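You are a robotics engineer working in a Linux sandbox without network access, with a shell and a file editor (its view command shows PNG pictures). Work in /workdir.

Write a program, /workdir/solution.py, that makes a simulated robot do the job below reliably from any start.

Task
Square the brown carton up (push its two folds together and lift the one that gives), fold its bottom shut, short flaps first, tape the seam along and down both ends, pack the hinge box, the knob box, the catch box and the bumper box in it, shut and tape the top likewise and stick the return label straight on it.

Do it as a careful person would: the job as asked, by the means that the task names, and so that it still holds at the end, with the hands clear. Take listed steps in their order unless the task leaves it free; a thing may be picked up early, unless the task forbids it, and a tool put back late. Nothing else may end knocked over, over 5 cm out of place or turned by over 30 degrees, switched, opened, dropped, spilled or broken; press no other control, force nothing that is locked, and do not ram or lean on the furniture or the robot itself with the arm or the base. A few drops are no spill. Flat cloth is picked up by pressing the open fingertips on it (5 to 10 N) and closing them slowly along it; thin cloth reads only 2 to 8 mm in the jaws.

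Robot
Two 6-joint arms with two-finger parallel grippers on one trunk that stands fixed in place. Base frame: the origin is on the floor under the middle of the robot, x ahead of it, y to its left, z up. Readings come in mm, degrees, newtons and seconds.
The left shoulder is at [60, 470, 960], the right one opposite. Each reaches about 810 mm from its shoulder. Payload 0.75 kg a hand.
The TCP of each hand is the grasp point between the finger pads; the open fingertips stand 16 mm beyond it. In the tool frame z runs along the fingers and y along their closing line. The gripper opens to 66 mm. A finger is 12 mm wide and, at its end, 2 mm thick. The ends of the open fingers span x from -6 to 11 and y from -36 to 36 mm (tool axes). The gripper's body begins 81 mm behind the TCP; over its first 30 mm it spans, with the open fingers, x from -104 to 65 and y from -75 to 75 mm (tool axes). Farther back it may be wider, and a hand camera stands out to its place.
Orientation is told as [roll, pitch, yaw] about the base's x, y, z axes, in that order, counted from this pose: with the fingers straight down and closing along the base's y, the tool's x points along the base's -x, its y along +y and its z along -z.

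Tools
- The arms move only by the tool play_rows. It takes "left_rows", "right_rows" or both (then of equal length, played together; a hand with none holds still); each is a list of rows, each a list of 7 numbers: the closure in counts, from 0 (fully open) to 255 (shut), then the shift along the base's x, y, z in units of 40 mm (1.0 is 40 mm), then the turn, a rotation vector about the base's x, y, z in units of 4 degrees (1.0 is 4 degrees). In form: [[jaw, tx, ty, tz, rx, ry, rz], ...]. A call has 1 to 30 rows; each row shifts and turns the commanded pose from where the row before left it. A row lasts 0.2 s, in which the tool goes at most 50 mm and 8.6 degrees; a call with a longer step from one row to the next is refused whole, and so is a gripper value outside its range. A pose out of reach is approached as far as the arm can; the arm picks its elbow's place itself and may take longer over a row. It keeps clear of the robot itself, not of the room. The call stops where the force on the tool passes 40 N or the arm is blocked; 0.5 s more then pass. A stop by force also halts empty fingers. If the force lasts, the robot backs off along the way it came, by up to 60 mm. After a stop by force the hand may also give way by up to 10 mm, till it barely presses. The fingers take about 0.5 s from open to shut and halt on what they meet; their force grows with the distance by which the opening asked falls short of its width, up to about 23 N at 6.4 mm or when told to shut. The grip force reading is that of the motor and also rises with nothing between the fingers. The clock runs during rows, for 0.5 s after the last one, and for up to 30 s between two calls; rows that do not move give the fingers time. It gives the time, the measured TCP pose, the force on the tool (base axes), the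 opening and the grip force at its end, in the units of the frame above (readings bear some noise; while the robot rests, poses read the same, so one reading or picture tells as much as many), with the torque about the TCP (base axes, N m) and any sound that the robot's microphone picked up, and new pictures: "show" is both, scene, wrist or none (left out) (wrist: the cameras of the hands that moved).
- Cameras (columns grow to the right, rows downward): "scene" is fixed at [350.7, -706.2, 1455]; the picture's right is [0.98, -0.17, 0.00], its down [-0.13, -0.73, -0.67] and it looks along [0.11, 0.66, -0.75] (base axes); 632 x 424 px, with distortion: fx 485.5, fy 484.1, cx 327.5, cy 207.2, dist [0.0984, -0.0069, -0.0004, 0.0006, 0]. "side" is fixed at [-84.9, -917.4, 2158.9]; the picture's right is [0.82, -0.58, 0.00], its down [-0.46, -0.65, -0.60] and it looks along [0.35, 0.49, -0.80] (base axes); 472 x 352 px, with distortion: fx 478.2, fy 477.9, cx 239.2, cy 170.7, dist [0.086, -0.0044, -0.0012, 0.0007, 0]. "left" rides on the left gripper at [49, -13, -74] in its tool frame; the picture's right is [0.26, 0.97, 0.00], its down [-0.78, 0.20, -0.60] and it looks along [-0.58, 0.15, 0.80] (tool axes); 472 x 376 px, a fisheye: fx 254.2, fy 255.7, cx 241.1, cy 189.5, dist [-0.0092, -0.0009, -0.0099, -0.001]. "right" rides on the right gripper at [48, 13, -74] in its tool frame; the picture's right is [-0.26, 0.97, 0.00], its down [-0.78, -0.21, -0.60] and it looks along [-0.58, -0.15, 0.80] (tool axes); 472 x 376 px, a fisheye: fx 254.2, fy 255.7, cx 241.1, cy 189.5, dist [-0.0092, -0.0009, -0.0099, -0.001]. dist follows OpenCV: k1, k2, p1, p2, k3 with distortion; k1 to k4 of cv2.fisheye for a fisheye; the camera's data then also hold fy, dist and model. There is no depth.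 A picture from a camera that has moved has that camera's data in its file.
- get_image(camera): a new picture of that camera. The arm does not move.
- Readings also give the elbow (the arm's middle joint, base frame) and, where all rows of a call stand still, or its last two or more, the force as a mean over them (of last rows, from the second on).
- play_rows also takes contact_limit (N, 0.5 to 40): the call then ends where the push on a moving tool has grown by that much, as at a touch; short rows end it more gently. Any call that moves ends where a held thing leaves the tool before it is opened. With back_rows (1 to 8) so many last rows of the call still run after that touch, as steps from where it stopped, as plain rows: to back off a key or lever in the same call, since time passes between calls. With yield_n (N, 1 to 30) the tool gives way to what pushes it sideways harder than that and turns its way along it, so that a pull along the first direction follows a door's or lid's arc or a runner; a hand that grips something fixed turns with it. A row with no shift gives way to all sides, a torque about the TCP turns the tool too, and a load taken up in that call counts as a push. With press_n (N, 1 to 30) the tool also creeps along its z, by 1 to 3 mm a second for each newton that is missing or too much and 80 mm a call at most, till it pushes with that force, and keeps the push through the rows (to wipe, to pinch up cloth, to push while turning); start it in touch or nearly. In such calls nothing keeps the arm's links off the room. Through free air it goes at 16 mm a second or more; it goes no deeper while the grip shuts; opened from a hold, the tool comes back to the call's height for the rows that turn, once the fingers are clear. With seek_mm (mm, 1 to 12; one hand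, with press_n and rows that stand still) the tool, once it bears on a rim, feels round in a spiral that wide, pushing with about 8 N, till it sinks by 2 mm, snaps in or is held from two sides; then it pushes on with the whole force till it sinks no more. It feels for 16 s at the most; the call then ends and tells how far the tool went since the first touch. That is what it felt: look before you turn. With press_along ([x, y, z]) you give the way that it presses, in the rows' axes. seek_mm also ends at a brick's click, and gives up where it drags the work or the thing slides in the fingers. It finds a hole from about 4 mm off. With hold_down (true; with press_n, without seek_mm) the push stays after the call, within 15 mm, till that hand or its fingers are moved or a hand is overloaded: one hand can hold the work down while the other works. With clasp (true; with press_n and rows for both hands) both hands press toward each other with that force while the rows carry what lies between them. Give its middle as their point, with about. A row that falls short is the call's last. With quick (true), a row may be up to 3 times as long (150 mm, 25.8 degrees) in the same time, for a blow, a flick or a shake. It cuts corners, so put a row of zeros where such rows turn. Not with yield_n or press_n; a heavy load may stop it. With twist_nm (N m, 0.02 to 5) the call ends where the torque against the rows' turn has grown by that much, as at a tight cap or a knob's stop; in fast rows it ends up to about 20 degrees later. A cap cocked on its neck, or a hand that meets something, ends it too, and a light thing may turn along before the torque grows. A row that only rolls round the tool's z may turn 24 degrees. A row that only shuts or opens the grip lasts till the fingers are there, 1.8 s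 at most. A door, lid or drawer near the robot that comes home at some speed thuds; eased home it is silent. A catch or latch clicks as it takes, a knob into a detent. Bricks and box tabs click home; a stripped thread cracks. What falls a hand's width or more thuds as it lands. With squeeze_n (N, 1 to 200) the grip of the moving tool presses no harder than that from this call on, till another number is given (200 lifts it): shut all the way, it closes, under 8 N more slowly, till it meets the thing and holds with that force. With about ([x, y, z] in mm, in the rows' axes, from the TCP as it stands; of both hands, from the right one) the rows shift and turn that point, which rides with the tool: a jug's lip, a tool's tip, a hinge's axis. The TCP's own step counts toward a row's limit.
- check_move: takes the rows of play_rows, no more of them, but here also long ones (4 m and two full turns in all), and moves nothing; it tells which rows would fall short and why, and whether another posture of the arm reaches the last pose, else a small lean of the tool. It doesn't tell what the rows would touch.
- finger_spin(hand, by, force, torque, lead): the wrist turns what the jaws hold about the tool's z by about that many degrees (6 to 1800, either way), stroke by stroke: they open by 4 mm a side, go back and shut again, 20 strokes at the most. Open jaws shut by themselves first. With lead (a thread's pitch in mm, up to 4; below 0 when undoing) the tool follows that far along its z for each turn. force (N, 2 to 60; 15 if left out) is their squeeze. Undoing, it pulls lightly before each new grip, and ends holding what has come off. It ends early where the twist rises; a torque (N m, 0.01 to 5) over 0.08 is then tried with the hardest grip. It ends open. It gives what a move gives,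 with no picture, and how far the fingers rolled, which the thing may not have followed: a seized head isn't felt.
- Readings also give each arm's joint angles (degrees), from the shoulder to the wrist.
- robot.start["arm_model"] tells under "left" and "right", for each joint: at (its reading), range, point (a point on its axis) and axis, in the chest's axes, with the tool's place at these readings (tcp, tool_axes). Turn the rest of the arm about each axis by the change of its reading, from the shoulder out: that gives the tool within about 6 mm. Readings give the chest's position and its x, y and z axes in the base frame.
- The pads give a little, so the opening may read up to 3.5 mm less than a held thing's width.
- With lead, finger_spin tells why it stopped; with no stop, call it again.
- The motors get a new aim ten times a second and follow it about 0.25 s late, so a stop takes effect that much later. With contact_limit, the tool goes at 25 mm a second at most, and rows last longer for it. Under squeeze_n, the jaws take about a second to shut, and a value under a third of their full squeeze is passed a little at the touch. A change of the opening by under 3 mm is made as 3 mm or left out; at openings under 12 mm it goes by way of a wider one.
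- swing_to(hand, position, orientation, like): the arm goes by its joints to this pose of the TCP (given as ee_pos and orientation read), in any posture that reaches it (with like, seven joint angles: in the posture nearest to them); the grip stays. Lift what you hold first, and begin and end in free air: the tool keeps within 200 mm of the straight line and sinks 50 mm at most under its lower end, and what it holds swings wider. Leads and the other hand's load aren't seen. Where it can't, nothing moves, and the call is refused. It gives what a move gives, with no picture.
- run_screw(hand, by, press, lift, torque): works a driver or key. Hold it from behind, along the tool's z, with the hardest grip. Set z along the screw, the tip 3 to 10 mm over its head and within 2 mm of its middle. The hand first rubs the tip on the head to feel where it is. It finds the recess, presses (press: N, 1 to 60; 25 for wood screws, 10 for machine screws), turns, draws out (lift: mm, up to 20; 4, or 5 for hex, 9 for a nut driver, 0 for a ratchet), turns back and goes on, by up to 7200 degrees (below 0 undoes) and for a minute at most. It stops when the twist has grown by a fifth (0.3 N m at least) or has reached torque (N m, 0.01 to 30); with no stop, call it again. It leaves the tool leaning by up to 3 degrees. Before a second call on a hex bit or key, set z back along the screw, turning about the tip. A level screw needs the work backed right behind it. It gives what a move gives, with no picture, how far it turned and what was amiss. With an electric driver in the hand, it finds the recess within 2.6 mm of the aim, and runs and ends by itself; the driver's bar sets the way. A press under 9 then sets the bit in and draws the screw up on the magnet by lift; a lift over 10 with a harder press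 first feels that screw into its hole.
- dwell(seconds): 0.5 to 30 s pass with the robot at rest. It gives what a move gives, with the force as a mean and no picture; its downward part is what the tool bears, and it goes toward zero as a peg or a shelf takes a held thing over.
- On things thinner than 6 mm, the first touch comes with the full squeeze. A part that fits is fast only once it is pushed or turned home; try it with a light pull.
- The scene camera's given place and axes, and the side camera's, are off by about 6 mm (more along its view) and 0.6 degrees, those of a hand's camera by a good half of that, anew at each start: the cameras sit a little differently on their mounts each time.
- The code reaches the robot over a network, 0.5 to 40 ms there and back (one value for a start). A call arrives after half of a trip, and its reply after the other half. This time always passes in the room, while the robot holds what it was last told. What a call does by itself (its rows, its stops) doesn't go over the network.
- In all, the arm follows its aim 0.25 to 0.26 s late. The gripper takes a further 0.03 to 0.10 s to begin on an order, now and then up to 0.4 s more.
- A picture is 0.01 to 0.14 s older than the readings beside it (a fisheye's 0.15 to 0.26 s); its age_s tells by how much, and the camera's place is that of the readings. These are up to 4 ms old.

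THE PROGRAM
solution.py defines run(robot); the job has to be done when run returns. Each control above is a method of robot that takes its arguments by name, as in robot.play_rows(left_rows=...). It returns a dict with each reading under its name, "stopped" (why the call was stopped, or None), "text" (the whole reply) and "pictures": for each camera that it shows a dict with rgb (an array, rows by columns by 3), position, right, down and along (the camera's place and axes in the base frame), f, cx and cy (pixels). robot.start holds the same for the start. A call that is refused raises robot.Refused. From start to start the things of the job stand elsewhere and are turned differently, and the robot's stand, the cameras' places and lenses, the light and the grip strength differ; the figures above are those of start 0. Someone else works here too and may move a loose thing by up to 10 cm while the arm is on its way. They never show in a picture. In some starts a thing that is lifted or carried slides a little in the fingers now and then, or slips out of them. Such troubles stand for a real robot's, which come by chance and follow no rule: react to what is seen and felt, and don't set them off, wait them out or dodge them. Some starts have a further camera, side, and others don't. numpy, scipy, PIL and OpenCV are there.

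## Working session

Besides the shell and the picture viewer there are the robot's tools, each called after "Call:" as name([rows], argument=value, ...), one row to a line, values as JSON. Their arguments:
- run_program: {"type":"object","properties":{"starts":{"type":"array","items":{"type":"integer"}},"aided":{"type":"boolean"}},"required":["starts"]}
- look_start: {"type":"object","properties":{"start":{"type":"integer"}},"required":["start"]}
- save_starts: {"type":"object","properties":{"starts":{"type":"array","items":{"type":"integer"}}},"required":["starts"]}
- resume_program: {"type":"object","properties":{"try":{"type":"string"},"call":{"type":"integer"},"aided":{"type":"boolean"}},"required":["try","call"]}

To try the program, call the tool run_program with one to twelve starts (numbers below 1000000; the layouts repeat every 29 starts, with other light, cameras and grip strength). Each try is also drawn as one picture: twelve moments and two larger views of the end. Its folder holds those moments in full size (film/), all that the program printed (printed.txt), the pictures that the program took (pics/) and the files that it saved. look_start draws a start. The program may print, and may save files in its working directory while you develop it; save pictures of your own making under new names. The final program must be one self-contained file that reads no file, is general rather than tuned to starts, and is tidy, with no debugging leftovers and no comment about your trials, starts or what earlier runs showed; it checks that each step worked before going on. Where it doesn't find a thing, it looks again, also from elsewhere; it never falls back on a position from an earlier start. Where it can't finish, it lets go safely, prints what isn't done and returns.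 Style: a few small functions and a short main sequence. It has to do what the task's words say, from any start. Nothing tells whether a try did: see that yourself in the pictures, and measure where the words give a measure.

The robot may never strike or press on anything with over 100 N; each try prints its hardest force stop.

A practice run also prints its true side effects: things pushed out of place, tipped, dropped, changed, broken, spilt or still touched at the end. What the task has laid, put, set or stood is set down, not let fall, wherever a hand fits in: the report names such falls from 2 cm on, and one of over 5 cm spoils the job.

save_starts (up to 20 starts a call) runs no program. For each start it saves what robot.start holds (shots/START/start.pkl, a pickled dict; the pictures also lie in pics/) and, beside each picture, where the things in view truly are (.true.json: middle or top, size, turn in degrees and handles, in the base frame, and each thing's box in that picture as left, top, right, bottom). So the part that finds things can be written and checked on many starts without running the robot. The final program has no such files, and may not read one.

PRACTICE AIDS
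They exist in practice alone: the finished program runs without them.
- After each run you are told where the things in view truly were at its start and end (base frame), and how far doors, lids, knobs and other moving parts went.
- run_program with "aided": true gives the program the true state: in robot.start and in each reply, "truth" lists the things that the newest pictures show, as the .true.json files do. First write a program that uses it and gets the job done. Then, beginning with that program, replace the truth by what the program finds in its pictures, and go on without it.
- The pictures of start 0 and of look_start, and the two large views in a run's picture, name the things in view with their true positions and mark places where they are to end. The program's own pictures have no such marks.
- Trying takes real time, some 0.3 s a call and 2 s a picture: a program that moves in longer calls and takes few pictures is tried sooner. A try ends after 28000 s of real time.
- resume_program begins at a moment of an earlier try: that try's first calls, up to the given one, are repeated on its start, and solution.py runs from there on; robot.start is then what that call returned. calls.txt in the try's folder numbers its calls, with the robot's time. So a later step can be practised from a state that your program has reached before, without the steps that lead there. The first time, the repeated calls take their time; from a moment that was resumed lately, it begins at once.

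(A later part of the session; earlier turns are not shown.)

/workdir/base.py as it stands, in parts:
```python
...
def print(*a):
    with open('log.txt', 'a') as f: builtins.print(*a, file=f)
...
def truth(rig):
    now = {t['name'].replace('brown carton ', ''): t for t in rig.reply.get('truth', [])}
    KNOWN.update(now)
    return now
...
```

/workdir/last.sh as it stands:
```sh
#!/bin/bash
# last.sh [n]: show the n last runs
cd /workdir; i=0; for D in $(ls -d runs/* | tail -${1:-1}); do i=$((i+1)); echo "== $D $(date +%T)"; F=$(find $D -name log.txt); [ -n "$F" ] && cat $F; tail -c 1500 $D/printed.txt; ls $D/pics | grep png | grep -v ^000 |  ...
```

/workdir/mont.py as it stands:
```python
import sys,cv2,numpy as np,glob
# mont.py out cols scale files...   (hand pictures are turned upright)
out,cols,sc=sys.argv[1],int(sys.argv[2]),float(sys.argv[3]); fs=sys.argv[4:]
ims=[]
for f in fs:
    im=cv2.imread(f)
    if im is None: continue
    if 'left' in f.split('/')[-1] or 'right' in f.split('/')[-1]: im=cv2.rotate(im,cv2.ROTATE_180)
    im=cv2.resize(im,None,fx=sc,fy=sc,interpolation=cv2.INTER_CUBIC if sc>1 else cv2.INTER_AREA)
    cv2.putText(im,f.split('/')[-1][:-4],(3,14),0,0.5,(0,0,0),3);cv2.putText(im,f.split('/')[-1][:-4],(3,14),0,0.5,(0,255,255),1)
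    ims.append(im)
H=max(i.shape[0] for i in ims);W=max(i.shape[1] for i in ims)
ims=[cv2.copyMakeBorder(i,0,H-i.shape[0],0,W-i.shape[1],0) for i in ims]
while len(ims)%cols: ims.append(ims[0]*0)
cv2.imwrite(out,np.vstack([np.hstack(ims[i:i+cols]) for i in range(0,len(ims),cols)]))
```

```bash
cd /workdir; ./last.sh; python3 mont.py v/a.png 3 1.0 $(ls P/*.png | tail -3)
```

```text
== runs/032_start6 19:33:22
[45] #55 l: tip 369,-92,970 e -12,-10,9 F -8,6,5 w0 | r: tip 476,-105,967 e 13,-9,6 F 11,2,2 w0 | Kbf=28 fbf=26 lbf=97 lw=92 rbf=97 carton:353,-80,866 y-106 t90 inside:427,-102,911 y-106
[90] #56 l: tip 382,-86,932 e -17,-14,19 F -2,-1,14 w0 | r: tip 449,-109,921 e 5,-2,8 F 1,0,7 w0 | Kbf=86 Ktf=8 fbf=61 ftf=-6 lbf=97 lw=92 rbf=97 carton:363,-83,866 y-106 t90 inside:437,-104,911 y-106
[held] #57 l: tip 383,-85,929 e -17,-13,16 F -3,-1,11 w0 | r: tip 447,-108,918 e 3,-1,5 F 0,-1,6 w0 | Kbf=89 Ktf=8 fbf=67 ftf=-6 lbf=97 lw=92 rbf=97 carton:363,-83,866 y-106 t90 inside:437,-104,911 y-106
[off] #58 l: tip 362,-81,1001 e 1,0,-2 F 0,-2,-2 w0 | r: tip 484,-96,1003 e 2,1,0 F -6,-2,-1 w0 | Kbf=52 fbf=37 lbf=97 lw=92 rbf=97 carton:373,-82,866 y-108 t90 inside:446,-106,911 y-108
  #60 left hand out of reach, approached as far as the arm can row 5 (row 5: the arm is stretched; short by 5.0 mm and 1.0 degrees)
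[holding] #61 l: tip 469,-37,924 e -1,-5,12 F 3,-2,12 w66 | r: tip 448,-211,1062 e -0,-0,0 F 6,2,1 w0 | Kbf=83 Ktf=2 fbf=85 lbf=97 lw=92 rbf=97 carton:374,-82,866 y-108 t90 inside:446,-106,911 y-108
[] #62 l: tip 469,-37,924 e -1,-5,12 F 3,-2,12 w66 | r: tip 448,-211,1062 e -0,-0,0 F 6,2,1 w0 | Kbf=83 Ktf=2 fbf=85 lbf=97 lw=92 rbf=97 carton:374,-82,866 y-108 t90 inside:446,-106,911 y-108
[gun] #66 r: tip 549,-522,748 e -0,1,-2 F -1,-0,5 w22 | Kbf=86 Ktf=2 fbf=88 lbf=97 lw=92 rbf=97 carton:374,-82,866 y-108 t90 inside:446,-106,911 y-108
   gun ('452,-373,1066', 139.0, 97, '454,-397,1158', '907,1224')
[] #72 l: tip 470,-36,920 e -0,-4,9 F 0,-0,11 w66 | r: tip 443,-382,1162 e 0,2,-9 F 4,2,-3 w22 | Kbf=88 Ktf=2 fbf=90 lbf=97 lw=92 rbf=97 carton:374,-82,866 y-108 t90 inside:446,-106,911 y-108
082_left 093_left 094_scene 
```

View /workdir/v/a.png

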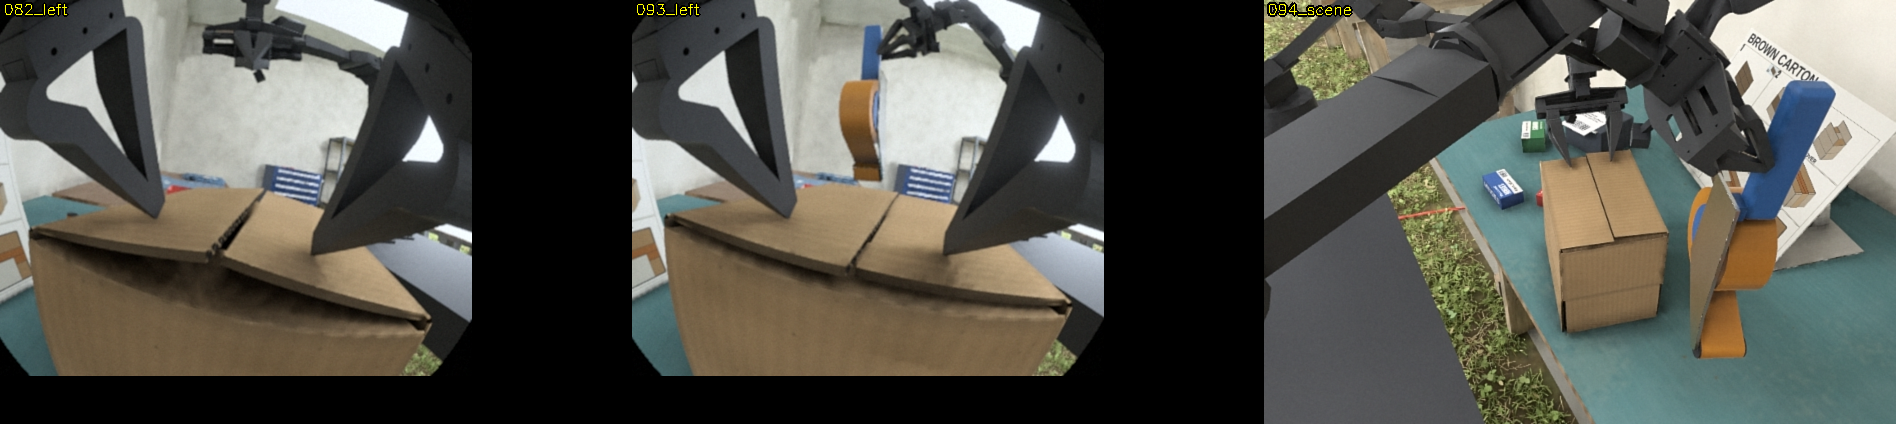

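```bash
cd /workdir; ls; cat src/core.py; cat src/dev.py
```

```text
P
P1
P2
P3
P4
__pycache__
base.py
exp
geo.py
last.sh
mk.sh
mont.py
pics
runs
shots
solution.py
src
start0
t_cl.py
t_cl2.py
t_fit.py
t_gun.py
t_id.py
t_id2.py
t_kin.py
t_lag.py
t_lay.py
t_shape.py
t_truth.py
t_view.py
v
import time

import cv2
import numpy as np
from scipy.optimize import least_squares
from scipy.spatial.transform import Rotation

TABLE = 740.0
UP = np.array([0.0, 0.0, 1.0])
SIDES = ("left", "right")
SHOULDER = {"left": np.array([60.0, 470.0, 960.0]), "right": np.array([60.0, -470.0, 960.0])}
TIP = 16.0
OPEN, SHUT = 0, 255


def vec(*v):
    return np.array(v, float)


def unit(v):
    return np.asarray(v, float) / np.linalg.norm(v)


def heading(deg):
    return vec(np.cos(np.radians(deg)), np.sin(np.radians(deg)), 0)


def bearing(v):
    return float(np.degrees(np.arctan2(v[1], v[0])))


def wrap(deg, period=360.0):
    return (deg + period / 2) % period - period / 2


def turn(axis, deg):
    return Rotation.from_rotvec(unit(axis) * np.radians(deg)).as_matrix()


def rotvec(R):
    return Rotation.from_matrix(R).as_rotvec(degrees=True)


def tool(azimuth, tilt, roll=0.0):
    """Tool axes: fingers lean from straight down by tilt towards azimuth, then roll about themselves."""
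    return turn(UP, azimuth) @ turn((0, 1, 0), -tilt) @ np.diag([-1.0, 1, -1]) @ turn(UP, roll)


def joints(side, p, R):
    """Waist, shoulder, elbow, forearm roll, wrist bend and wrist roll for a TCP pose; None if too far."""
    w = p - 200 * R[:, 2] - SHOULDER[side]
    r, d = np.hypot(w[0], w[1]), np.linalg.norm(w)
    if d >= 605.5 or d < 60:
        return None
    upper = np.degrees(np.arctan2(r, w[2]) - np.arccos((305.9 ** 2 + d * d - 300.0 ** 2) / (2 * 305.9 * d)))
    fore = upper + 180 - np.degrees(np.arccos((305.9 ** 2 + 300.0 ** 2 - d * d) / (2 * 305.9 * 300)))
    M = tool(bearing(w), 180 - fore).T @ R
    a, b, c = Rotation.from_matrix(M).as_euler("ZYZ", degrees=True)
    return vec(bearing(w), upper - 11.3, fore - upper + 11.3, a, b, c)


class Hand:
    def __init__(self, name):
        self.name, self.jaw, self.drift = name, OPEN, np.zeros(3)

    def read(self, reply, resync):
        self.p = vec(*reply[self.name + "_ee_pos"])
        self.R = Rotation.from_euler("xyz", reply[self.name + "_orientation"], degrees=True).as_matrix() @ tool(0, 0)
        self.force = vec(*reply[self.name + "_contact_force"])
        self.width = reply[self.name + "_gripper_width"]
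        if resync:
            self.aim, self.aim_R, self.drift = self.p, self.R, np.zeros(3)
            self.command = self.lead(self.p, self.R, self.jaw)

    def trim(self):
        """In free air, what the hand is off its aim goes into the next command."""
        self.command = (self.command[0] + self.p - self.aim, *self.command[1:])

    def lead(self, p, R, jaw):
        """Makes the pose the hand's aim, and gives the command that allows for the joints' sag and friction."""
        before, q = joints(self.name, self.aim, self.aim_R), joints(self.name, p, R)
        self.aim, self.aim_R, self.jaw = p, R, jaw
        if before is None or q is None:
            return p, R, jaw
        self.drift = np.clip(self.drift + (q - before)[:3] / 0.15, -1, 1)
        load = 6.6 * np.sin(np.radians(q[1] + 11.3)) + 4.0 * np.sin(np.radians(q[1] + q[2]))
        q[:3] += vec(0.1, 0.28 + 0.06 * load, 0.42) * self.drift - vec(0, 0.25 + 0.11 * load, 0.45)
        return (*posed(self.name, q), jaw)


def between(a, b, share):
    return a[0] + share * (b[0] - a[0]), Rotation.from_rotvec(share * rotvec(b[1] @ a[1].T), degrees=True).as_matrix() @ a[1], b[2]


def split(poses, goals, length, angle):
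    """Steps, the same number for every hand, from the poses to the goals."""
    n = max(max(np.linalg.norm(goals[h][0] - poses[h][0]) / length, np.linalg.norm(rotvec(goals[h][1] @ poses[h][1].T)) / angle)
            for h in goals)
    n = max(1, int(np.ceil(n)))
    return [{h: between(poses[h], goals[h], k / n) for h in goals} for k in range(1, n + 1)]


class Rig:
    """The two arms, with the commanded poses kept track of."""

    def __init__(self, robot):
        self.robot = robot
        self.left, self.right = Hand("left"), Hand("right")
        self.pictures = {}
        self.note(robot.start, SIDES)

    def note(self, reply, resync=()):
        self.reply = reply
        self.pictures.update(reply.get("pictures") or {})
        if "left_ee_pos" in reply:
            for hand in (self.left, self.right):
                hand.read(reply, hand.name in resync)
        return reply

    def look(self, camera):
        return self.note(self.robot.get_image(camera=camera))["pictures"][camera]

    def move(self, left=None, right=None, speed=150.0, spin=35.0, rest=0, **options):
        """Both hands go through their way points (TCP, axes[, jaw]) together. Returns why they stopped early."""
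        paths = {h: ([w] if isinstance(w, tuple) else w) for h, w in ((self.left, left), (self.right, right)) if w}
        steps = [{h: h.command for h in paths}]
        for i in range(max(map(len, paths.values()))):
            goals = {h: (*path[min(i, len(path) - 1)], h.jaw)[:3] for h, path in paths.items()}
            for step in split({h: (h.aim, h.aim_R) for h in paths}, goals, 0.2 * speed, 0.2 * spin):
                steps += split(steps[-1], {h: h.lead(*step[h]) for h in paths}, 49.0, 8.4)
        steps += steps[-1:] * rest
        for first in range(0, len(steps) - 1, 30):
            part, rows = steps[first:first + 31], {}
            for h in paths:
                rows[h.name + "_rows"] = [[int(b[h][2]), *map(float, (b[h][0] - a[h][0]) / 40),
                                           *map(float, rotvec(b[h][1] @ a[h][1].T) / 4)] for a, b in zip(part, part[1:])]
                h.command = part[-1][h]
            reply = self.robot.play_rows(**rows, **options)
            stop = reply["stopped"] or ("out of reach" if "out of reach" in reply["text"] else None)
            self.note(reply, SIDES if stop else ())
            if stop:
                return stop
        return None

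    def go(self, hand, path, **options):
        return self.move(**{hand.name: path}, **options)

    def settle(self, hand, p, R, within=2.0, tries=3):
        """Shifts the aim until the hand is read at the pose."""
        for _ in range(tries):
            miss, twist = p - hand.p, rotvec(R @ hand.R.T)
            if np.linalg.norm(miss) < within and np.linalg.norm(twist) < within / 2:
                break
            self.go(hand, (hand.aim + np.clip(miss, -15, 15),
                           Rotation.from_rotvec(np.clip(twist, -5, 5), degrees=True).as_matrix() @ hand.aim_R))

    def shift(self, hand, by, **options):
        return self.go(hand, (hand.aim + by, hand.aim_R), **options)

    def grip(self, hand, jaw, **options):
        return self.go(hand, (hand.aim, hand.aim_R, jaw), rest=2, **options)

    def swing(self, hand, p, R):
        angles = Rotation.from_matrix(R @ tool(0, 0).T).as_euler("xyz", degrees=True)
        self.note(self.robot.swing_to(hand=hand.name, position=p.tolist(), orientation=angles.tolist()))
        hand.aim, hand.aim_R, hand.command = p, R, (p, R, hand.jaw)


def at_tip(point, R, *jaw):
    """The way point that puts the fingertips at a point."""
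    return (point - TIP * R[:, 2], R, *jaw)


def posed(side, q):
    """The TCP pose for these joint angles."""
    h, upper, fore = heading(q[0]), np.radians(q[1] + 11.3), np.radians(q[1] + q[2])
    wrist = SHOULDER[side] + 305.9 * (np.sin(upper) * h + np.cos(upper) * UP) + 300 * (np.sin(fore) * h + np.cos(fore) * UP)
    R = tool(q[0], 180 - q[1] - q[2]) @ Rotation.from_euler("ZYZ", q[3:], degrees=True).as_matrix()
    return wrist + 200 * R[:, 2], R


def axes(z, y):
    z = unit(z)
    y = unit(y - (y @ z) * z)
    return np.column_stack([np.cross(y, z), y, z])


def slack(side, p, R):
    """Degrees that the tightest joint has left at a pose; negative where the pose can't be had."""
    q = joints(side, p, R)
    return -99.0 if q is None else min(*(q[1:] - (-99, 2, -175, 8, -175)), *((70, 178, 175, 126, 175) - q[1:]))


def ease(side, path):
    """The least slack along a path; negative where the wrist would have to flip."""
    least = min(slack(side, *w[:2]) for w in path)
    if least > 0 and np.abs(np.diff([joints(side, *w[:2]) for w in path], axis=0)).max(initial=0) > 170:
        return -1.0
    return least


HULL = np.array([(x, y, z) for z in (-81, -125) for x, y in ((-104, 22), (-104, -22), (65, 0), (25, 75), (25, -75), (-25, 75), (-25, -75))]
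                + [(0, 36, TIP), (0, -36, TIP)], float)


def lowest(p, R):
    return p[2] + (HULL @ R[2]).min()


def flight(hand, goal, floor):
    """Way points that unwind the wrist joint by joint, with all of the hand above the floor height."""
    ends = [(p + max(0, floor - lowest(p, R)) * UP, R) for p, R in ((hand.aim, hand.aim_R), goal[:2])]
    a, b = (joints(hand.name, *end) for end in ends)
    way = ends if a is None or b is None else [posed(hand.name, a + (b - a) * k) for k in np.linspace(0, 1, 7)]
    return [(p + max(0, floor - lowest(p, R)) * UP, R, *goal[2:]) for p, R in way] + [goal]

np.set_printoptions(precision=0, suppress=True, linewidth=200)
import builtins
def print(*a):
    with open('log.txt', 'a') as f: builtins.print(*a, file=f)
KNOWN = {}
def truth(rig):
    now = {t['name'].replace('brown carton ', ''): t for t in rig.reply.get('truth', [])}
    KNOWN.update(now)
    return now
def fm(v): return ','.join(f'{x:.0f}' for x in v)
def log(rig, tag='', hands='lr', parts=True):
    r = rig.reply; T = truth(rig)
    s = f"[{tag}] #{CALLS[0]}"
    for h in (rig.left, rig.right):
        if h.name[0] in hands: s += f" {h.name[0]}: tip {fm(h.p + TIP * h.R[:, 2])} e {fm(h.p - h.aim)} F {fm(h.force)} w{h.width:.0f} |"
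    if parts:
        for n in sorted(T):
            t = T[n]
            if 'now' in t and (abs(t['now']) > 1.5) and n not in ('back wall',) and not (n == 'right wall' and 'left wall' in T): s += ' ' + ''.join(w[0] for w in n.replace('back','K').split()) + f"={t['now']:.0f}"
        for n in ('brown carton', 'inside') + (tuple(parts) if parts is not True else ()):
            if n in T: t = T[n]; s += f" {n[-6:]}:{fm(t.get('centre', t.get('top')))} y{t['yaw']:.0f}" + (f" t{t['tilt']}" if t.get('tilt') else '')
    print(s)
CALLS = [0]
class Spy:
    def __init__(s, robot): s._r = robot; s.start = robot.start; s.Refused = robot.Refused
    def __getattr__(s, n):
        f = getattr(s._r, n)
        def g(**k):
            r = f(**k); CALLS[0] += 1
            if r.get('stopped'): print(f'  #{CALLS[0]} STOP', str(r['stopped']).split(';')[0][:110])
            for key in r:
                if not key.startswith(('left_', 'right_', 'chest', 'left joints', 'right joints', 'stop')) and key not in ('taken', 'text', 'time_s', 'truth', 'pictures'): print(f'  #{CALLS[0]}', key, str(r[key])[:200])
            if 'truth' in r:
                with open('truth.jsonl', 'a') as fh:
                    import json; fh.write(json.dumps({'call': CALLS[0], 'fn': n, 'kw': k, 'stopped': r.get('stopped'), 'truth': r['truth'], **{a: r[a] for a in r if a.endswith(('ee_pos', 'orientation', 'angles', 'force', 'width', 'torque', 'time_s'))}}) + '\n')
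            return r
        return g
RESUME = None
def begin(robot):
    import json
    rig = Rig(Spy(robot)); note = rig.note
    def noted(reply, resync=()):
        r = note(reply, resync)
        with open('states.jsonl', 'a') as f:
            f.write(json.dumps({'call': CALLS[0], 'known': KNOWN, 'memo': MEMO, **{h.name: [np.asarray(x).tolist() for x in (h.aim, h.aim_R, h.command[0], h.command[1], h.jaw, h.drift)] for h in (rig.left, rig.right)}}, default=lambda a: a.tolist()) + '\n')
        return r
    rig.note = noted
    if RESUME:
        CALLS[0] = RESUME['call']; KNOWN.update(RESUME['known']); MEMO.update({k: np.array(v) if isinstance(v, list) else v for k, v in RESUME['memo'].items()})
        for h in (rig.left, rig.right):
            a, b, c, d, h.jaw, e = RESUME[h.name]; h.aim, h.aim_R, h.drift = np.array(a), np.array(b), np.array(e); h.command = (np.array(c), np.array(d), h.jaw)
    return rig
MEMO = {}
def snap(rig, *cams):
    for c in cams or ('scene',): rig.look(c)
def flat_frame(T):
    t = T['back wall']; c = vec(*t['centre'])
    a = vec(*t['axis']); u = unit(np.cross(UP, a))
    if u[1] > 0: u = -u
    c[2] = TABLE
    return c - 75 * u, u, np.cross(UP, u)
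def tip(h): return h.p + TIP * h.R[:, 2]

def feel(rig, hand, way, reach, step=4.0):
    slack, push = (hand.aim - hand.p) @ way, hand.force @ way
    for _ in range(int(reach / step)):
        before = hand.p
        rig.go(hand, (hand.aim + step * way, hand.aim_R), speed=40)
        lag = (hand.aim - hand.p) @ way - slack
        if lag > 6 or push - hand.force @ way > 11 or lag > 3 and (hand.p - before) @ way < 0.4 * step:
            return True
    return False
LAYOUTS = {0: [388, 154, 976, 272, -95, 1054], 1: [323, 142, 1008, 321, -146, 1008], 2: [377, 646, 1033, 438, -373, 983], 3: [340, 96, 1036, 355, -219, 1004], 4: [349, 47, 1035, 424, -276, 1034], 5: [351, 23, 1004, 411, -342, 1037], 6: [428, 282, 981, 325, -137, 1004], 7: [284, 48, 1045, 312, -166, 1069], 8: [329, 128, 1047, 330, -125, 1017], 9: [351, 25, 1005, 323, -312, 1018], 10: [284, 49, 1071, 429, -389, 1007], 11: [328, 131, 1026, 359, -212, 1047], 12: [342, 86, 989, 310, -170, 1070], 13: [280, 68, 1071, 400, -285, 974], 14: [358, 216, 1052, 349, -50, 1027], 15: [402, 298, 1072, 339, -98, 1016], 16: [288, 2, 1060, 354, -352, 987], 17: [311, 168, 1072, 331, -122, 1018], 18: [317, 725, 998, 396, -130, 971], 19: [340, 93, 982, 403, -239, 979], 20: [327, 133, 1024, 379, -173, 1001], 21: [321, 148, 1041, 388, -150, 977], 22: [368, 284, 1007, 284, -53, 1030], 23: [274, 90, 1057, 261, -123, 1077], 24: [313, 163, 1044, 335, -111, 1039], 25: [391, 142, 974, 348, -231, 1052], 26: [282, 65, 1078, 394, -350, 972], 27: [445, 288, 1009, 327, -131, 1021], 28: [284, 45, 1050, 452, -392, 978]}
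def layout(rig):
    p = np.r_[rig.left.p, rig.right.p]
    return min(LAYOUTS, key=lambda k: np.linalg.norm(p - LAYOUTS[k]))

def hover(rig, hand):
    z = hand.p[2]
    rig.shift(hand, (z - hand.aim[2] - 2) * UP)
    for _ in range(8):
        if hand.p[2] > z + 0.8: break
        rig.shift(hand, 2.5 * UP)
    return z
def gunpose(rig):
    g=truth(rig).get('blue tape gun'); print('   gun',g and (fm(g['centre']),g['yaw'],g['tilt'],fm(g['handles'][0]),fm(g['foot_top_z'])))
def feasible(side, p, R):
    q = joints(side, p, R)
    return q is not None and q[1] < 69 and 4 < q[2] < 170 and q[4] < 124 and abs(q[3]) < 172 and abs(q[5]) < 172
def low_finger(point, R, half=33.0, *jaw):
    s = -np.sign(R[2, 1])
    return (point - TIP * R[:, 2] - s * half * R[:, 1], R, *jaw)
def ltip(h): return tip(h) - np.sign(h.R[2, 1]) * h.width / 2 * h.R[:, 1]
def angs(rig):
    T = truth(rig); print('    ', {''.join(w[0] for w in n.replace('back', 'K').split()): t['now'] for n, t in T.items() if 'now' in t})
```

```bash
cd /workdir; cat src/lib.py; cat exp/e9.py; cat mk.sh last.sh
```

```text
def pick(side,point,az,tilt):
    c=[(abs(q[5]),r) for r in (90,-90) for q in [joints(side,low_finger(point,tool(az,tilt,r))[0],tool(az,tilt,r))] if q is not None]
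    return tool(az,tilt,min(c)[1])
def rise(rig,h,z):
    rig.shift(h,(z-h.aim[2])*UP,speed=40)
    for k in range(4):
        if abs(h.p[2]-z)<1: break
        rig.shift(h,np.clip(z-h.p[2],-4,4)*UP,speed=40)
def square(rig, lean):
    L,R=rig.left,rig.right
    c,u,v=flat_frame(truth(rig)); au=bearing(u); lf=c-185*u; W=-62
    P=lambda s,w,z: lf+s*u+w*v+z*UP
    S=lambda p: ((p-lf)@np.array([u,v,UP]).T).round(1).tolist()
    RL=tool(au+90,43,90); RL=turn(RL[:,1],lean)@RL
    if RL[:,2]@u<0: RL=turn(RL[:,1],-2*lean)@RL
    RR=pick('right',P(385,W,0),au+180-20,40)
    print(joints('left',at_tip(P(125,-137,0),RL)[0],RL))
    rig.swing(R,*low_finger(P(386,W,120),RR)); rig.swing(L,*at_tip(P(125,-137,120),RL))
    rig.move(left=at_tip(P(125,-137,22),RL,SHUT),right=low_finger(P(386,W,15),RR)); L.trim(); R.trim()
    rig.move(left=at_tip(P(125,-137,15),RL),right=low_finger(P(386,W,8),RR))
    feel(rig,L,-UP,33,3); feel(rig,R,-UP,30,3); print(S(tip(L)),S(ltip(R)))
    z=R.p[2]; rise(rig,R,z+2); height=6.5
    z0=L.p[2]; rise(rig,L,z0+height)
    for k in range(3):
        rig.shift(L,(-113-(tip(L)-lf)@v)/(3-k)*v+0.7*(z0+height-L.p[2])*UP,speed=40); print('in',S(tip(L)),round(L.p[2]-z0,1))
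    rig.shift(L,(-height-2)*UP,speed=30); print('pressed',S(tip(L)),round(L.p[2]-z0,1)); log(rig,'','l')
    c,u,v=flat_frame(truth(rig)); lf=c-185*u
    for k in range(3):
        rig.shift(R,(360-(ltip(R)-lf)@u)/(3-k)*u+0.7*(z+2-R.p[2])*UP,speed=40)
    arc=lambda a,r=142: low_finger(P(218+r*np.cos(np.radians(a)),W,2+r*np.sin(np.radians(a))),RR)
    rig.move(right=[arc(12),arc(25)],speed=50); log(rig,'25')
    if truth(rig).get('left wall',{}).get('now',20)<8: return False
    rig.move(right=[arc(a) for a in range(30,136,7)],speed=100); log(rig,'135')
    rig.note(rig.robot.dwell(seconds=12)); log(rig,'held')
    rig.move(right=[low_finger(P(200,W,165),RR),low_finger(P(300,W,175),RR)]); log(rig,'off')
    rig.go(L,[(L.aim+15*UP-10*v,L.aim_R),(L.aim-25*v+110*UP,L.aim_R)]); log(rig,'free')
    return True

def body(rig):
    """middle of the walls; u (to the right); w (from bottom to top)"""
    T=truth(rig); K=KNOWN
    if 'left wall' in T and 'right wall' in T:
        a,b=vec(*T['left wall']['centre']),vec(*T['right wall']['centre']); return (a+b)/2,unit(b-a)
    t=T['inside']; u=heading(t['yaw'])
    return vec(*t['top']), u*-np.sign(u[1])

def clasp_pose(side,mid,u,a,gap,gam):
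    s=-1 if side=='left' else 1
    R=turn(-u,0)@tool(bearing(-s*u),90-gam,0)
    R=turn(-s*R[:,2]*-1,a)@R@turn(UP,FLIP)
    return at_tip(mid+s*(112+gap)*u,R,SHUT)
FLIP=0
def carton_tilt(rig):
    T=truth(rig); return [ (n[:6],t.get('tilt'),t.get('centre',t.get('top'))) for n,t in T.items() if n in('brown carton','inside')]
def tumble(rig, g0, u, g1, u1, top, roll, gam=30, a0=0, squeeze=10, high=175):
    L,R=rig.left,rig.right
    both=lambda mids: dict(left=[clasp_pose('left',*m,gam) for m in mids],right=[clasp_pose('right',*m,gam) for m in mids])
    for h in (L,R): print([ (joints(h.name,*clasp_pose(h.name,*m,gam)[:2])) for m in ((g0,u,a0,0),(g1,u1,a0+roll,0))], clasp_pose(h.name,g0,u,a0,0,gam)[1][:,0]*10)
    w=both([(g0+60*UP,u,a0,35)])
    rig.move(left=flight(L,w['left'][0],TABLE+high),right=flight(R,w['right'][0],TABLE+high),speed=200,spin=42)
    rig.move(**both([(g0,u,a0,20)])); L.trim(); R.trim(); log(rig,'beside')
    rig.move(**both([(g0,u,a0,-squeeze)]),speed=40); log(rig,'clasped')
    a=vec(*g0[:2],TABLE+top); b=vec(*g1[:2],TABLE+top)
    for k in (.15,.4,.7,1):
        rig.move(**both([(g0+(a-g0)*k,u,a0+roll*0.7*k,-squeeze)]),speed=60,spin=30); log(rig,'lifted')
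    rig.move(**both([(b,u1,a0+roll,-squeeze)]),speed=60,spin=30); log(rig,'turned')
    rig.move(**both([(g1-4*UP,u1,a0+roll,-squeeze)]),speed=40); log(rig,'down')
    rig.move(**both([(g1-4*UP,u1,a0+roll,15),(g1+10*UP,u1,a0+roll,45)]),speed=60); log(rig,'let go')

def stand_path(c,u,c1,u1,beta,th0,du=15):
    def at(mid,u,th,hand,back=0,jaw=SHUT):
        v=np.cross(UP,u); Q=turn(-u,th); H=turn(-u,hand)
        z=H@(v*np.cos(np.radians(beta))-u*np.sin(np.radians(beta))); R=axes(z,H@UP)
        if R[:,0]@u<0: R=R@turn(UP,180)
        return (mid+Q@(77*UP-115*v)+du*u-back*z,R,jaw)
    way=[at(c,u,0,th0,55,OPEN),at(c,u,0,th0,0,OPEN)]
    for th in (15,30,45,60,75,90):
        k=max(0,(th-30)/60); mid=c+(c1-c)*k; r=np.radians(th)
        mid[2]=TABLE+max(127*np.sin(r)+77*np.cos(r),149*(th>59))+(22 if th>40 else 0)
        way.append(at(mid,unit(u+(u1-u)*k),th,max(th,th0)))
    return way+[at(vec(*c1[:2],TABLE+127),u1,90,90)]
def stand_up(rig,c,u,c1,u1):
    R=rig.right
    opts=[(min(ease('right',stand_path(c,u,c1,u1,b,t)),15)-0.2*abs(t-30)-0.1*abs(b-25),b,t) for b in (0,10,20,30,35) for t in (20,30,40,50)]
    _,b,t=max(opts); way=stand_path(c,u,c1,u1,b,t); print('stand',max(opts),[joints('right',*w[:2]) for w in way[1::2]])
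    rig.move(right=flight(R,way[0],TABLE+175),speed=200,spin=42); R.trim()
    rig.move(right=way[1],speed=80); log(rig,'at flap','r')
    rig.grip(R,SHUT); log(rig,'pinched','r')
    rig.move(right=way[2:5],speed=100); log(rig,'45','r')
    rig.move(right=way[5:-1],speed=100); log(rig,'hanging','r')
    rig.move(right=way[-1],speed=50); log(rig,'down','r')
    rig.grip(R,128); rig.shift(R,-55*R.aim_R[:,2]); log(rig,'off','r')
def upright(rig):
    T=truth(rig); K=KNOWN
    for a,b,s in (('left wall','right wall',0),('left top flap','right top flap',0)):
        if a in T and b in T:
            a,b=vec(*T[a]['centre']),vec(*T[b]['centre']); c=(a+b)/2; u=b-a; u[2]=0; return vec(*c[:2],TABLE),unit(u)*-np.sign(u[1])
    t=T['inside']; u=heading(t['yaw'])
    return vec(*t['top'][:2],TABLE), u*-np.sign(u[1])
def on_flap(hinge,inward,a,r,off=5):
    a=np.radians(a); return hinge+r*(UP*np.cos(a)+inward*np.sin(a))+off*(UP*np.sin(a)-inward*np.cos(a))
def high_finger(point,R,*jaw):
    return low_finger(point,R,-33.0,*jaw)
def short_flaps(rig,c,u,z,top=168,hold=12,tilt=22):
    L,R=rig.left,rig.right; au=bearing(u); sg={L:-1,R:1}
    Rs={h:pick(h.name,c+sg[h]*110*u+z*UP,au+90+90*sg[h],tilt) for h in (L,R)}
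    W=lambda h,a,r,off=3: high_finger(on_flap(c+sg[h]*110*u+z*UP,-sg[h]*u,a,r,off),Rs[h],OPEN)
    both=lambda ws: dict(left=[W(L,*w) for w in ws],right=[W(R,*w) for w in ws])
    print([joints(h.name,*W(h,*w)[:2]) for h in (L,R) for w in ((0,55),(130,42))])
    rig.move(left=flight(L,W(L,0,55,35),TABLE+z+100),right=flight(R,W(R,0,55,35),TABLE+z+100),speed=200,spin=42); L.trim(); R.trim()
    rig.move(**both([(0,55),(20,55),(45,55),(70,52),(90,50)]),speed=70); log(rig,'90')
    rig.move(**both([(110,48),(130,48)]),speed=50); log(rig,'over')
    rig.move(**both([(top,48)]),speed=50); log(rig,'over')
    rig.note(rig.robot.dwell(seconds=hold)); log(rig,'held')
    rig.move(**both([(120,42),(90,42),(45,42,10),(0,60,35)]),speed=100); log(rig,'off')
def long_flaps(rig,c,u,z,tilt=48,hold=7):
    L,R=rig.left,rig.right; au=bearing(u); v=np.cross(UP,u); sg={L:-1,R:1}
    Rs={L:tool(au,tilt),R:tool(au+180,tilt)}
    W=lambda h,a,r,off=6,up=0: at_tip(on_flap(c+sg[h]*76*v+sg[h]*max(0,a-40)*0.3*u+(z+up)*UP,-sg[h]*v,a,r,off),Rs[h],SHUT)
    both=lambda ws: dict(left=[W(L,*w) for w in ws],right=[W(R,*w) for w in ws])
    rig.move(left=flight(L,W(L,0,58,30,40),TABLE+z+95),right=flight(R,W(R,0,58,30,40),TABLE+z+95),speed=200,spin=42); L.trim(); R.trim()
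    rig.move(**both([(0,58,30),(0,58),(20,58),(45,56)]),speed=60); log(rig,'45')
    rig.move(**both([(70,54),(90,52),(90,52,-4)]),speed=60); log(rig,'90')
    rig.note(rig.robot.dwell(seconds=hold)); log(rig,'held')
    rig.move(**both([(60,54),(30,56,15,30)]),speed=100); log(rig,'off')
def hold_flaps(rig,c,u,z,at=-75,tilt=45):
    L=rig.left; RL=tool(bearing(u),tilt); p=c+at*u+z*UP
    rig.move(left=at_tip(p+75*UP,RL,OPEN),rest=2); L.trim()
    rig.move(left=at_tip(p-8*UP,RL),speed=60); log(rig,'holding')
def take_gun(rig,at=-80):
    R=rig.right; g=MEMO['gun']; a=g[3]; ex,ey=heading(a),heading(a+90)
    h=vec(*g[:3])+at*ex-17*ey; RR=tool(a,8)
    rig.move(right=(h+70*UP,RR,OPEN)); R.trim()
    rig.move(right=(h-3*UP,RR),speed=80); rig.grip(R,SHUT); log(rig,'gun','r')
    rig.move(right=[(h+120*UP+30*ex,RR),(h+290*UP,RR)],speed=120)
def run(robot):
    rig=begin(robot); L,R=rig.left,rig.right
    c,u=upright(rig); long_flaps(rig,c,u,177.3)
    c,u=upright(rig); MEMO['c']=c; MEMO['u']=u; v=np.cross(UP,u)
    rig.move(right=(R.aim+120*u+60*UP,R.aim_R))
    hold_flaps(rig,c,u,179); snap(rig,'left'); log(rig)
    MEMO['gun']=[601,-462,769,37]
    rig.move(right=flight(R,(vec(500,-500,950),tool(30,8),OPEN),TABLE+190),speed=200,spin=42); take_gun(rig)
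    RR=tool(bearing(v),55)
    rig.move(right=(vec(430,-380,1180),RR),spin=30)
    rig.move(right=(R.aim,RR),squeeze_n=6,rest=12); rig.move(right=(R.aim,RR),squeeze_n=200,rest=5); snap(rig,'left','scene'); gunpose(rig); log(rig)
#!/bin/bash
# mk.sh exp/X.py [try call]
cd /workdir; cat src/core.py src/dev.py src/lib.py "$1" > solution.py
if [ -n "$2" ]; then python3 - "$2" "$3" >> solution.py <<'P'
import sys,json,glob
f=glob.glob(f'runs/{sys.argv[1]}*/**/states.jsonl',recursive=True)[0]
S=[s for s in map(json.loads,open(f)) if s['call']==int(sys.argv[2])]
print('RESUME =',repr(S[-1]))
P
fi
python3 -m py_compile solution.py
#!/bin/bash
# last.sh [n]: show the n last runs
cd /workdir; i=0; for D in $(ls -d runs/* | tail -${1:-1}); do i=$((i+1)); echo "== $D $(date +%T)"; F=$(find $D -name log.txt); [ -n "$F" ] && cat $F; tail -c 1500 $D/printed.txt; ls $D/pics | grep png | grep -v ^000 | sed 's/.png//' | tr '\n' ' '; echo; ln -sfn /workdir/$D/pics /workdir/P;  ln -sfn /workdir/$D/pics /workdir/P$i; done
```

```bash
cd /workdir; ./last.sh; ls runs/032_start6 runs/032_start6/film; tail -5 runs/032_start6/calls.txt; python3 - <<'E'
import json
L=[json.loads(l) for l in open('/workdir/runs/032_start6/truth.jsonl')] if __import__('os').path.exists('/workdir/runs/032_start6/truth.jsonl') else None
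import glob
print(glob.glob('/workdir/runs/032_start6/**/truth.jsonl',recursive=True))
f=glob.glob('/workdir/runs/032_start6/**/truth.jsonl',recursive=True)[0]
L=[json.loads(l) for l in open(f)]
for t in L[-1]['truth']: print(t)
E
cat shots/6/*scene*.true.json | head -c 5000; ls shots/6 pics | head -30
```

```text
== runs/032_start6 19:34:21
[45] #55 l: tip 369,-92,970 e -12,-10,9 F -8,6,5 w0 | r: tip 476,-105,967 e 13,-9,6 F 11,2,2 w0 | Kbf=28 fbf=26 lbf=97 lw=92 rbf=97 carton:353,-80,866 y-106 t90 inside:427,-102,911 y-106
[90] #56 l: tip 382,-86,932 e -17,-14,19 F -2,-1,14 w0 | r: tip 449,-109,921 e 5,-2,8 F 1,0,7 w0 | Kbf=86 Ktf=8 fbf=61 ftf=-6 lbf=97 lw=92 rbf=97 carton:363,-83,866 y-106 t90 inside:437,-104,911 y-106
[held] #57 l: tip 383,-85,929 e -17,-13,16 F -3,-1,11 w0 | r: tip 447,-108,918 e 3,-1,5 F 0,-1,6 w0 | Kbf=89 Ktf=8 fbf=67 ftf=-6 lbf=97 lw=92 rbf=97 carton:363,-83,866 y-106 t90 inside:437,-104,911 y-106
[off] #58 l: tip 362,-81,1001 e 1,0,-2 F 0,-2,-2 w0 | r: tip 484,-96,1003 e 2,1,0 F -6,-2,-1 w0 | Kbf=52 fbf=37 lbf=97 lw=92 rbf=97 carton:373,-82,866 y-108 t90 inside:446,-106,911 y-108
  #60 left hand out of reach, approached as far as the arm can row 5 (row 5: the arm is stretched; short by 5.0 mm and 1.0 degrees)
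[holding] #61 l: tip 469,-37,924 e -1,-5,12 F 3,-2,12 w66 | r: tip 448,-211,1062 e -0,-0,0 F 6,2,1 w0 | Kbf=83 Ktf=2 fbf=85 lbf=97 lw=92 rbf=97 carton:374,-82,866 y-108 t90 inside:446,-106,911 y-108
[] #62 l: tip 469,-37,924 e -1,-5,12 F 3,-2,12 w66 | r: tip 448,-211,1062 e -0,-0,0 F 6,2,1 w0 | Kbf=83 Ktf=2 fbf=85 lbf=97 lw=92 rbf=97 carton:374,-82,866 y-108 t90 inside:446,-106,911 y-108
[gun] #66 r: tip 549,-522,748 e -0,1,-2 F -1,-0,5 w22 | Kbf=86 Ktf=2 fbf=88 lbf=97 lw=92 rbf=97 carton:374,-82,866 y-108 t90 inside:446,-106,911 y-108
   gun ('452,-373,1066', 139.0, 97, '454,-397,1158', '907,1224')
[] #72 l: tip 470,-36,920 e -0,-4,9 F 0,-0,11 w66 | r: tip 443,-382,1162 e 0,2,-9 F 4,2,-3 w22 | Kbf=88 Ktf=2 fbf=90 lbf=97 lw=92 rbf=97 carton:374,-82,866 y-108 t90 inside:446,-106,911 y-108
082_left 093_left 094_scene 
runs/032_start6:
calls.txt
film
film.png
log.txt
pics
printed.txt
solution.py
states.jsonl
truth.jsonl

runs/032_start6/film:
00_69s.png
01_76s.png
02_91s.png
03_91s.png
04_98s.png
05_110s.png
06_117s.png
07_124s.png
08_132s.png
09_132s.png
10_136s.png
11_136s.png
68 131.6 s play_rows
69 134.7 s play_rows
70 136.4 s play_rows
71 136.4 s get_image
72 136.4 s get_image
['/workdir/runs/032_start6/truth.jsonl']
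{'name': 'brown carton', 'centre': [374.0, -82.0, 866.0], 'size': [220.0, 101.0, 4.0], 'yaw': -108.0, 'tilt': 90, 'foot_top_z': [816.0, 917.0]}
{'name': 'hinge box', 'centre': [391.0, 192.0, 755.0], 'size': [92.0, 50.0, 30.0], 'yaw': 93.0, 'tilt': 0, 'foot_top_z': [740.0, 770.0]}
{'name': 'brown carton inside', 'top': [446.0, -106.0, 911.0], 'size': [208.0, 138.0], 'yaw': -108.0}
{'name': 'knob box', 'centre': [530.0, 343.0, 760.0], 'size': [78.0, 52.0, 40.0], 'yaw': -116.0, 'tilt': 0, 'foot_top_z': [740.0, 780.0]}
{'name': 'catch box', 'centre': [477.0, 127.0, 754.0], 'size': [70.0, 44.0, 28.0], 'yaw': 36.0, 'tilt': 0, 'foot_top_z': [740.0, 768.0]}
{'name': 'bumper box', 'centre': [597.0, 144.0, 752.0], 'size': [60.0, 40.0, 24.0], 'yaw': -108.0, 'tilt': 0, 'foot_top_z': [740.0, 764.0]}
{'name': 'return label', 'centre': [637.0, 261.0, 815.0], 'size': [76.0, 114.0, 0.0], 'yaw': -75.0, 'tilt': 0, 'foot_top_z': [814.0, 816.0]}
{'name': 'brown carton left bottom flap', 'centre': [472.0, -33.0, 908.0], 'handles': [[487.0, -69.0, 905.0]], 'moves': 'turns', 'axis': [0.96, -0.28, 0.0], 'pivot': [483.0, 3.0, 913.0], 'now': 97.3, 'shut_open': [90.0, 0.0]}
{'name': 'brown carton left wall', 'centre': [483.0, 3.0, 866.0], 'moves': 'turns', 'axis': [0.0, 0.0, 1.0], 'pivot': [554.0, -20.0, 866.0], 'now': 92.3, 'shut_open': [90.0, 0.0]}
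{'name': 'brown carton back bottom flap', 'centre': [485.0, -113.0, 918.0], 'handles': [[446.0, -137.0, 919.0]], 'moves': 'turns', 'axis': [-0.32, -0.95, 0.0], 'pivot': [521.0, -125.0, 917.0], 'now': 88.1, 'shut_open': [90.0, 0.0]}
{'name': 'brown carton front bottom flap', 'centre': [410.0, -94.0, 917.0], 'handles': [[449.0, -69.0, 917.0]], 'moves': 'turns', 'axis': [0.32, 0.95, 0.0], 'pivot': [374.0, -82.0, 917.0], 'now': 89.7, 'shut_open': [90.0, 0.0]}
{'name': 'blue tape gun', 'centre': [452.0, -373.0, 1066.0], 'size': [307.0, 125.0, 58.0], 'yaw': 139.0, 'tilt': 97, 'foot_top_z': [907.0, 1224.0], 'handles': [[454.0, -397.0, 1158.0]]}
{'name': 'brown carton back wall', 'centre': [521.0, -125.0, 866.0], 'moves': 'turns', 'axis': [0.0, 0.0, 1.0], 'pivot': [485.0, -228.0, 866.0], 'now': 87.7, 'shut_open': [90.0, 0.0]}
{'name': 'brown carton left top flap', 'centre': [483.0, 3.0, 781.0], 'handles': [[483.0, 3.0, 752.0]], 'moves': 'turns', 'axis': [-0.96, 0.28, 0.0], 'pivot': [483.0, 3.0, 820.0], 'now': -0.0, 'shut_open': [90.0, 0.0]}
{'name': 'brown carton right bottom flap', 'centre': [423.0, -173.0, 909.0], 'handles': [[408.0, -138.0, 905.0]], 'moves': 'turns', 'axis': [-0.96, 0.28, 0.0], 'pivot': [412.0, -209.0, 913.0], 'now': 96.7, 'shut_open': [90.0, 0.0]}
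{'name': 'brown carton back top flap', 'centre': [520.0, -124.0, 778.0], 'handles': [[519.0, -124.0, 748.0]], 'moves': 'turns', 'axis': [0.32, 0.95, 0.0], 'pivot': [521.0, -125.0, 816.0], 'now': 1.8, 'shut_open': [90.0, 0.0]}
pics:

shots/6:
pics
start.pklcat: 'shots/6/*scene*.true.json': No such file or directory
```

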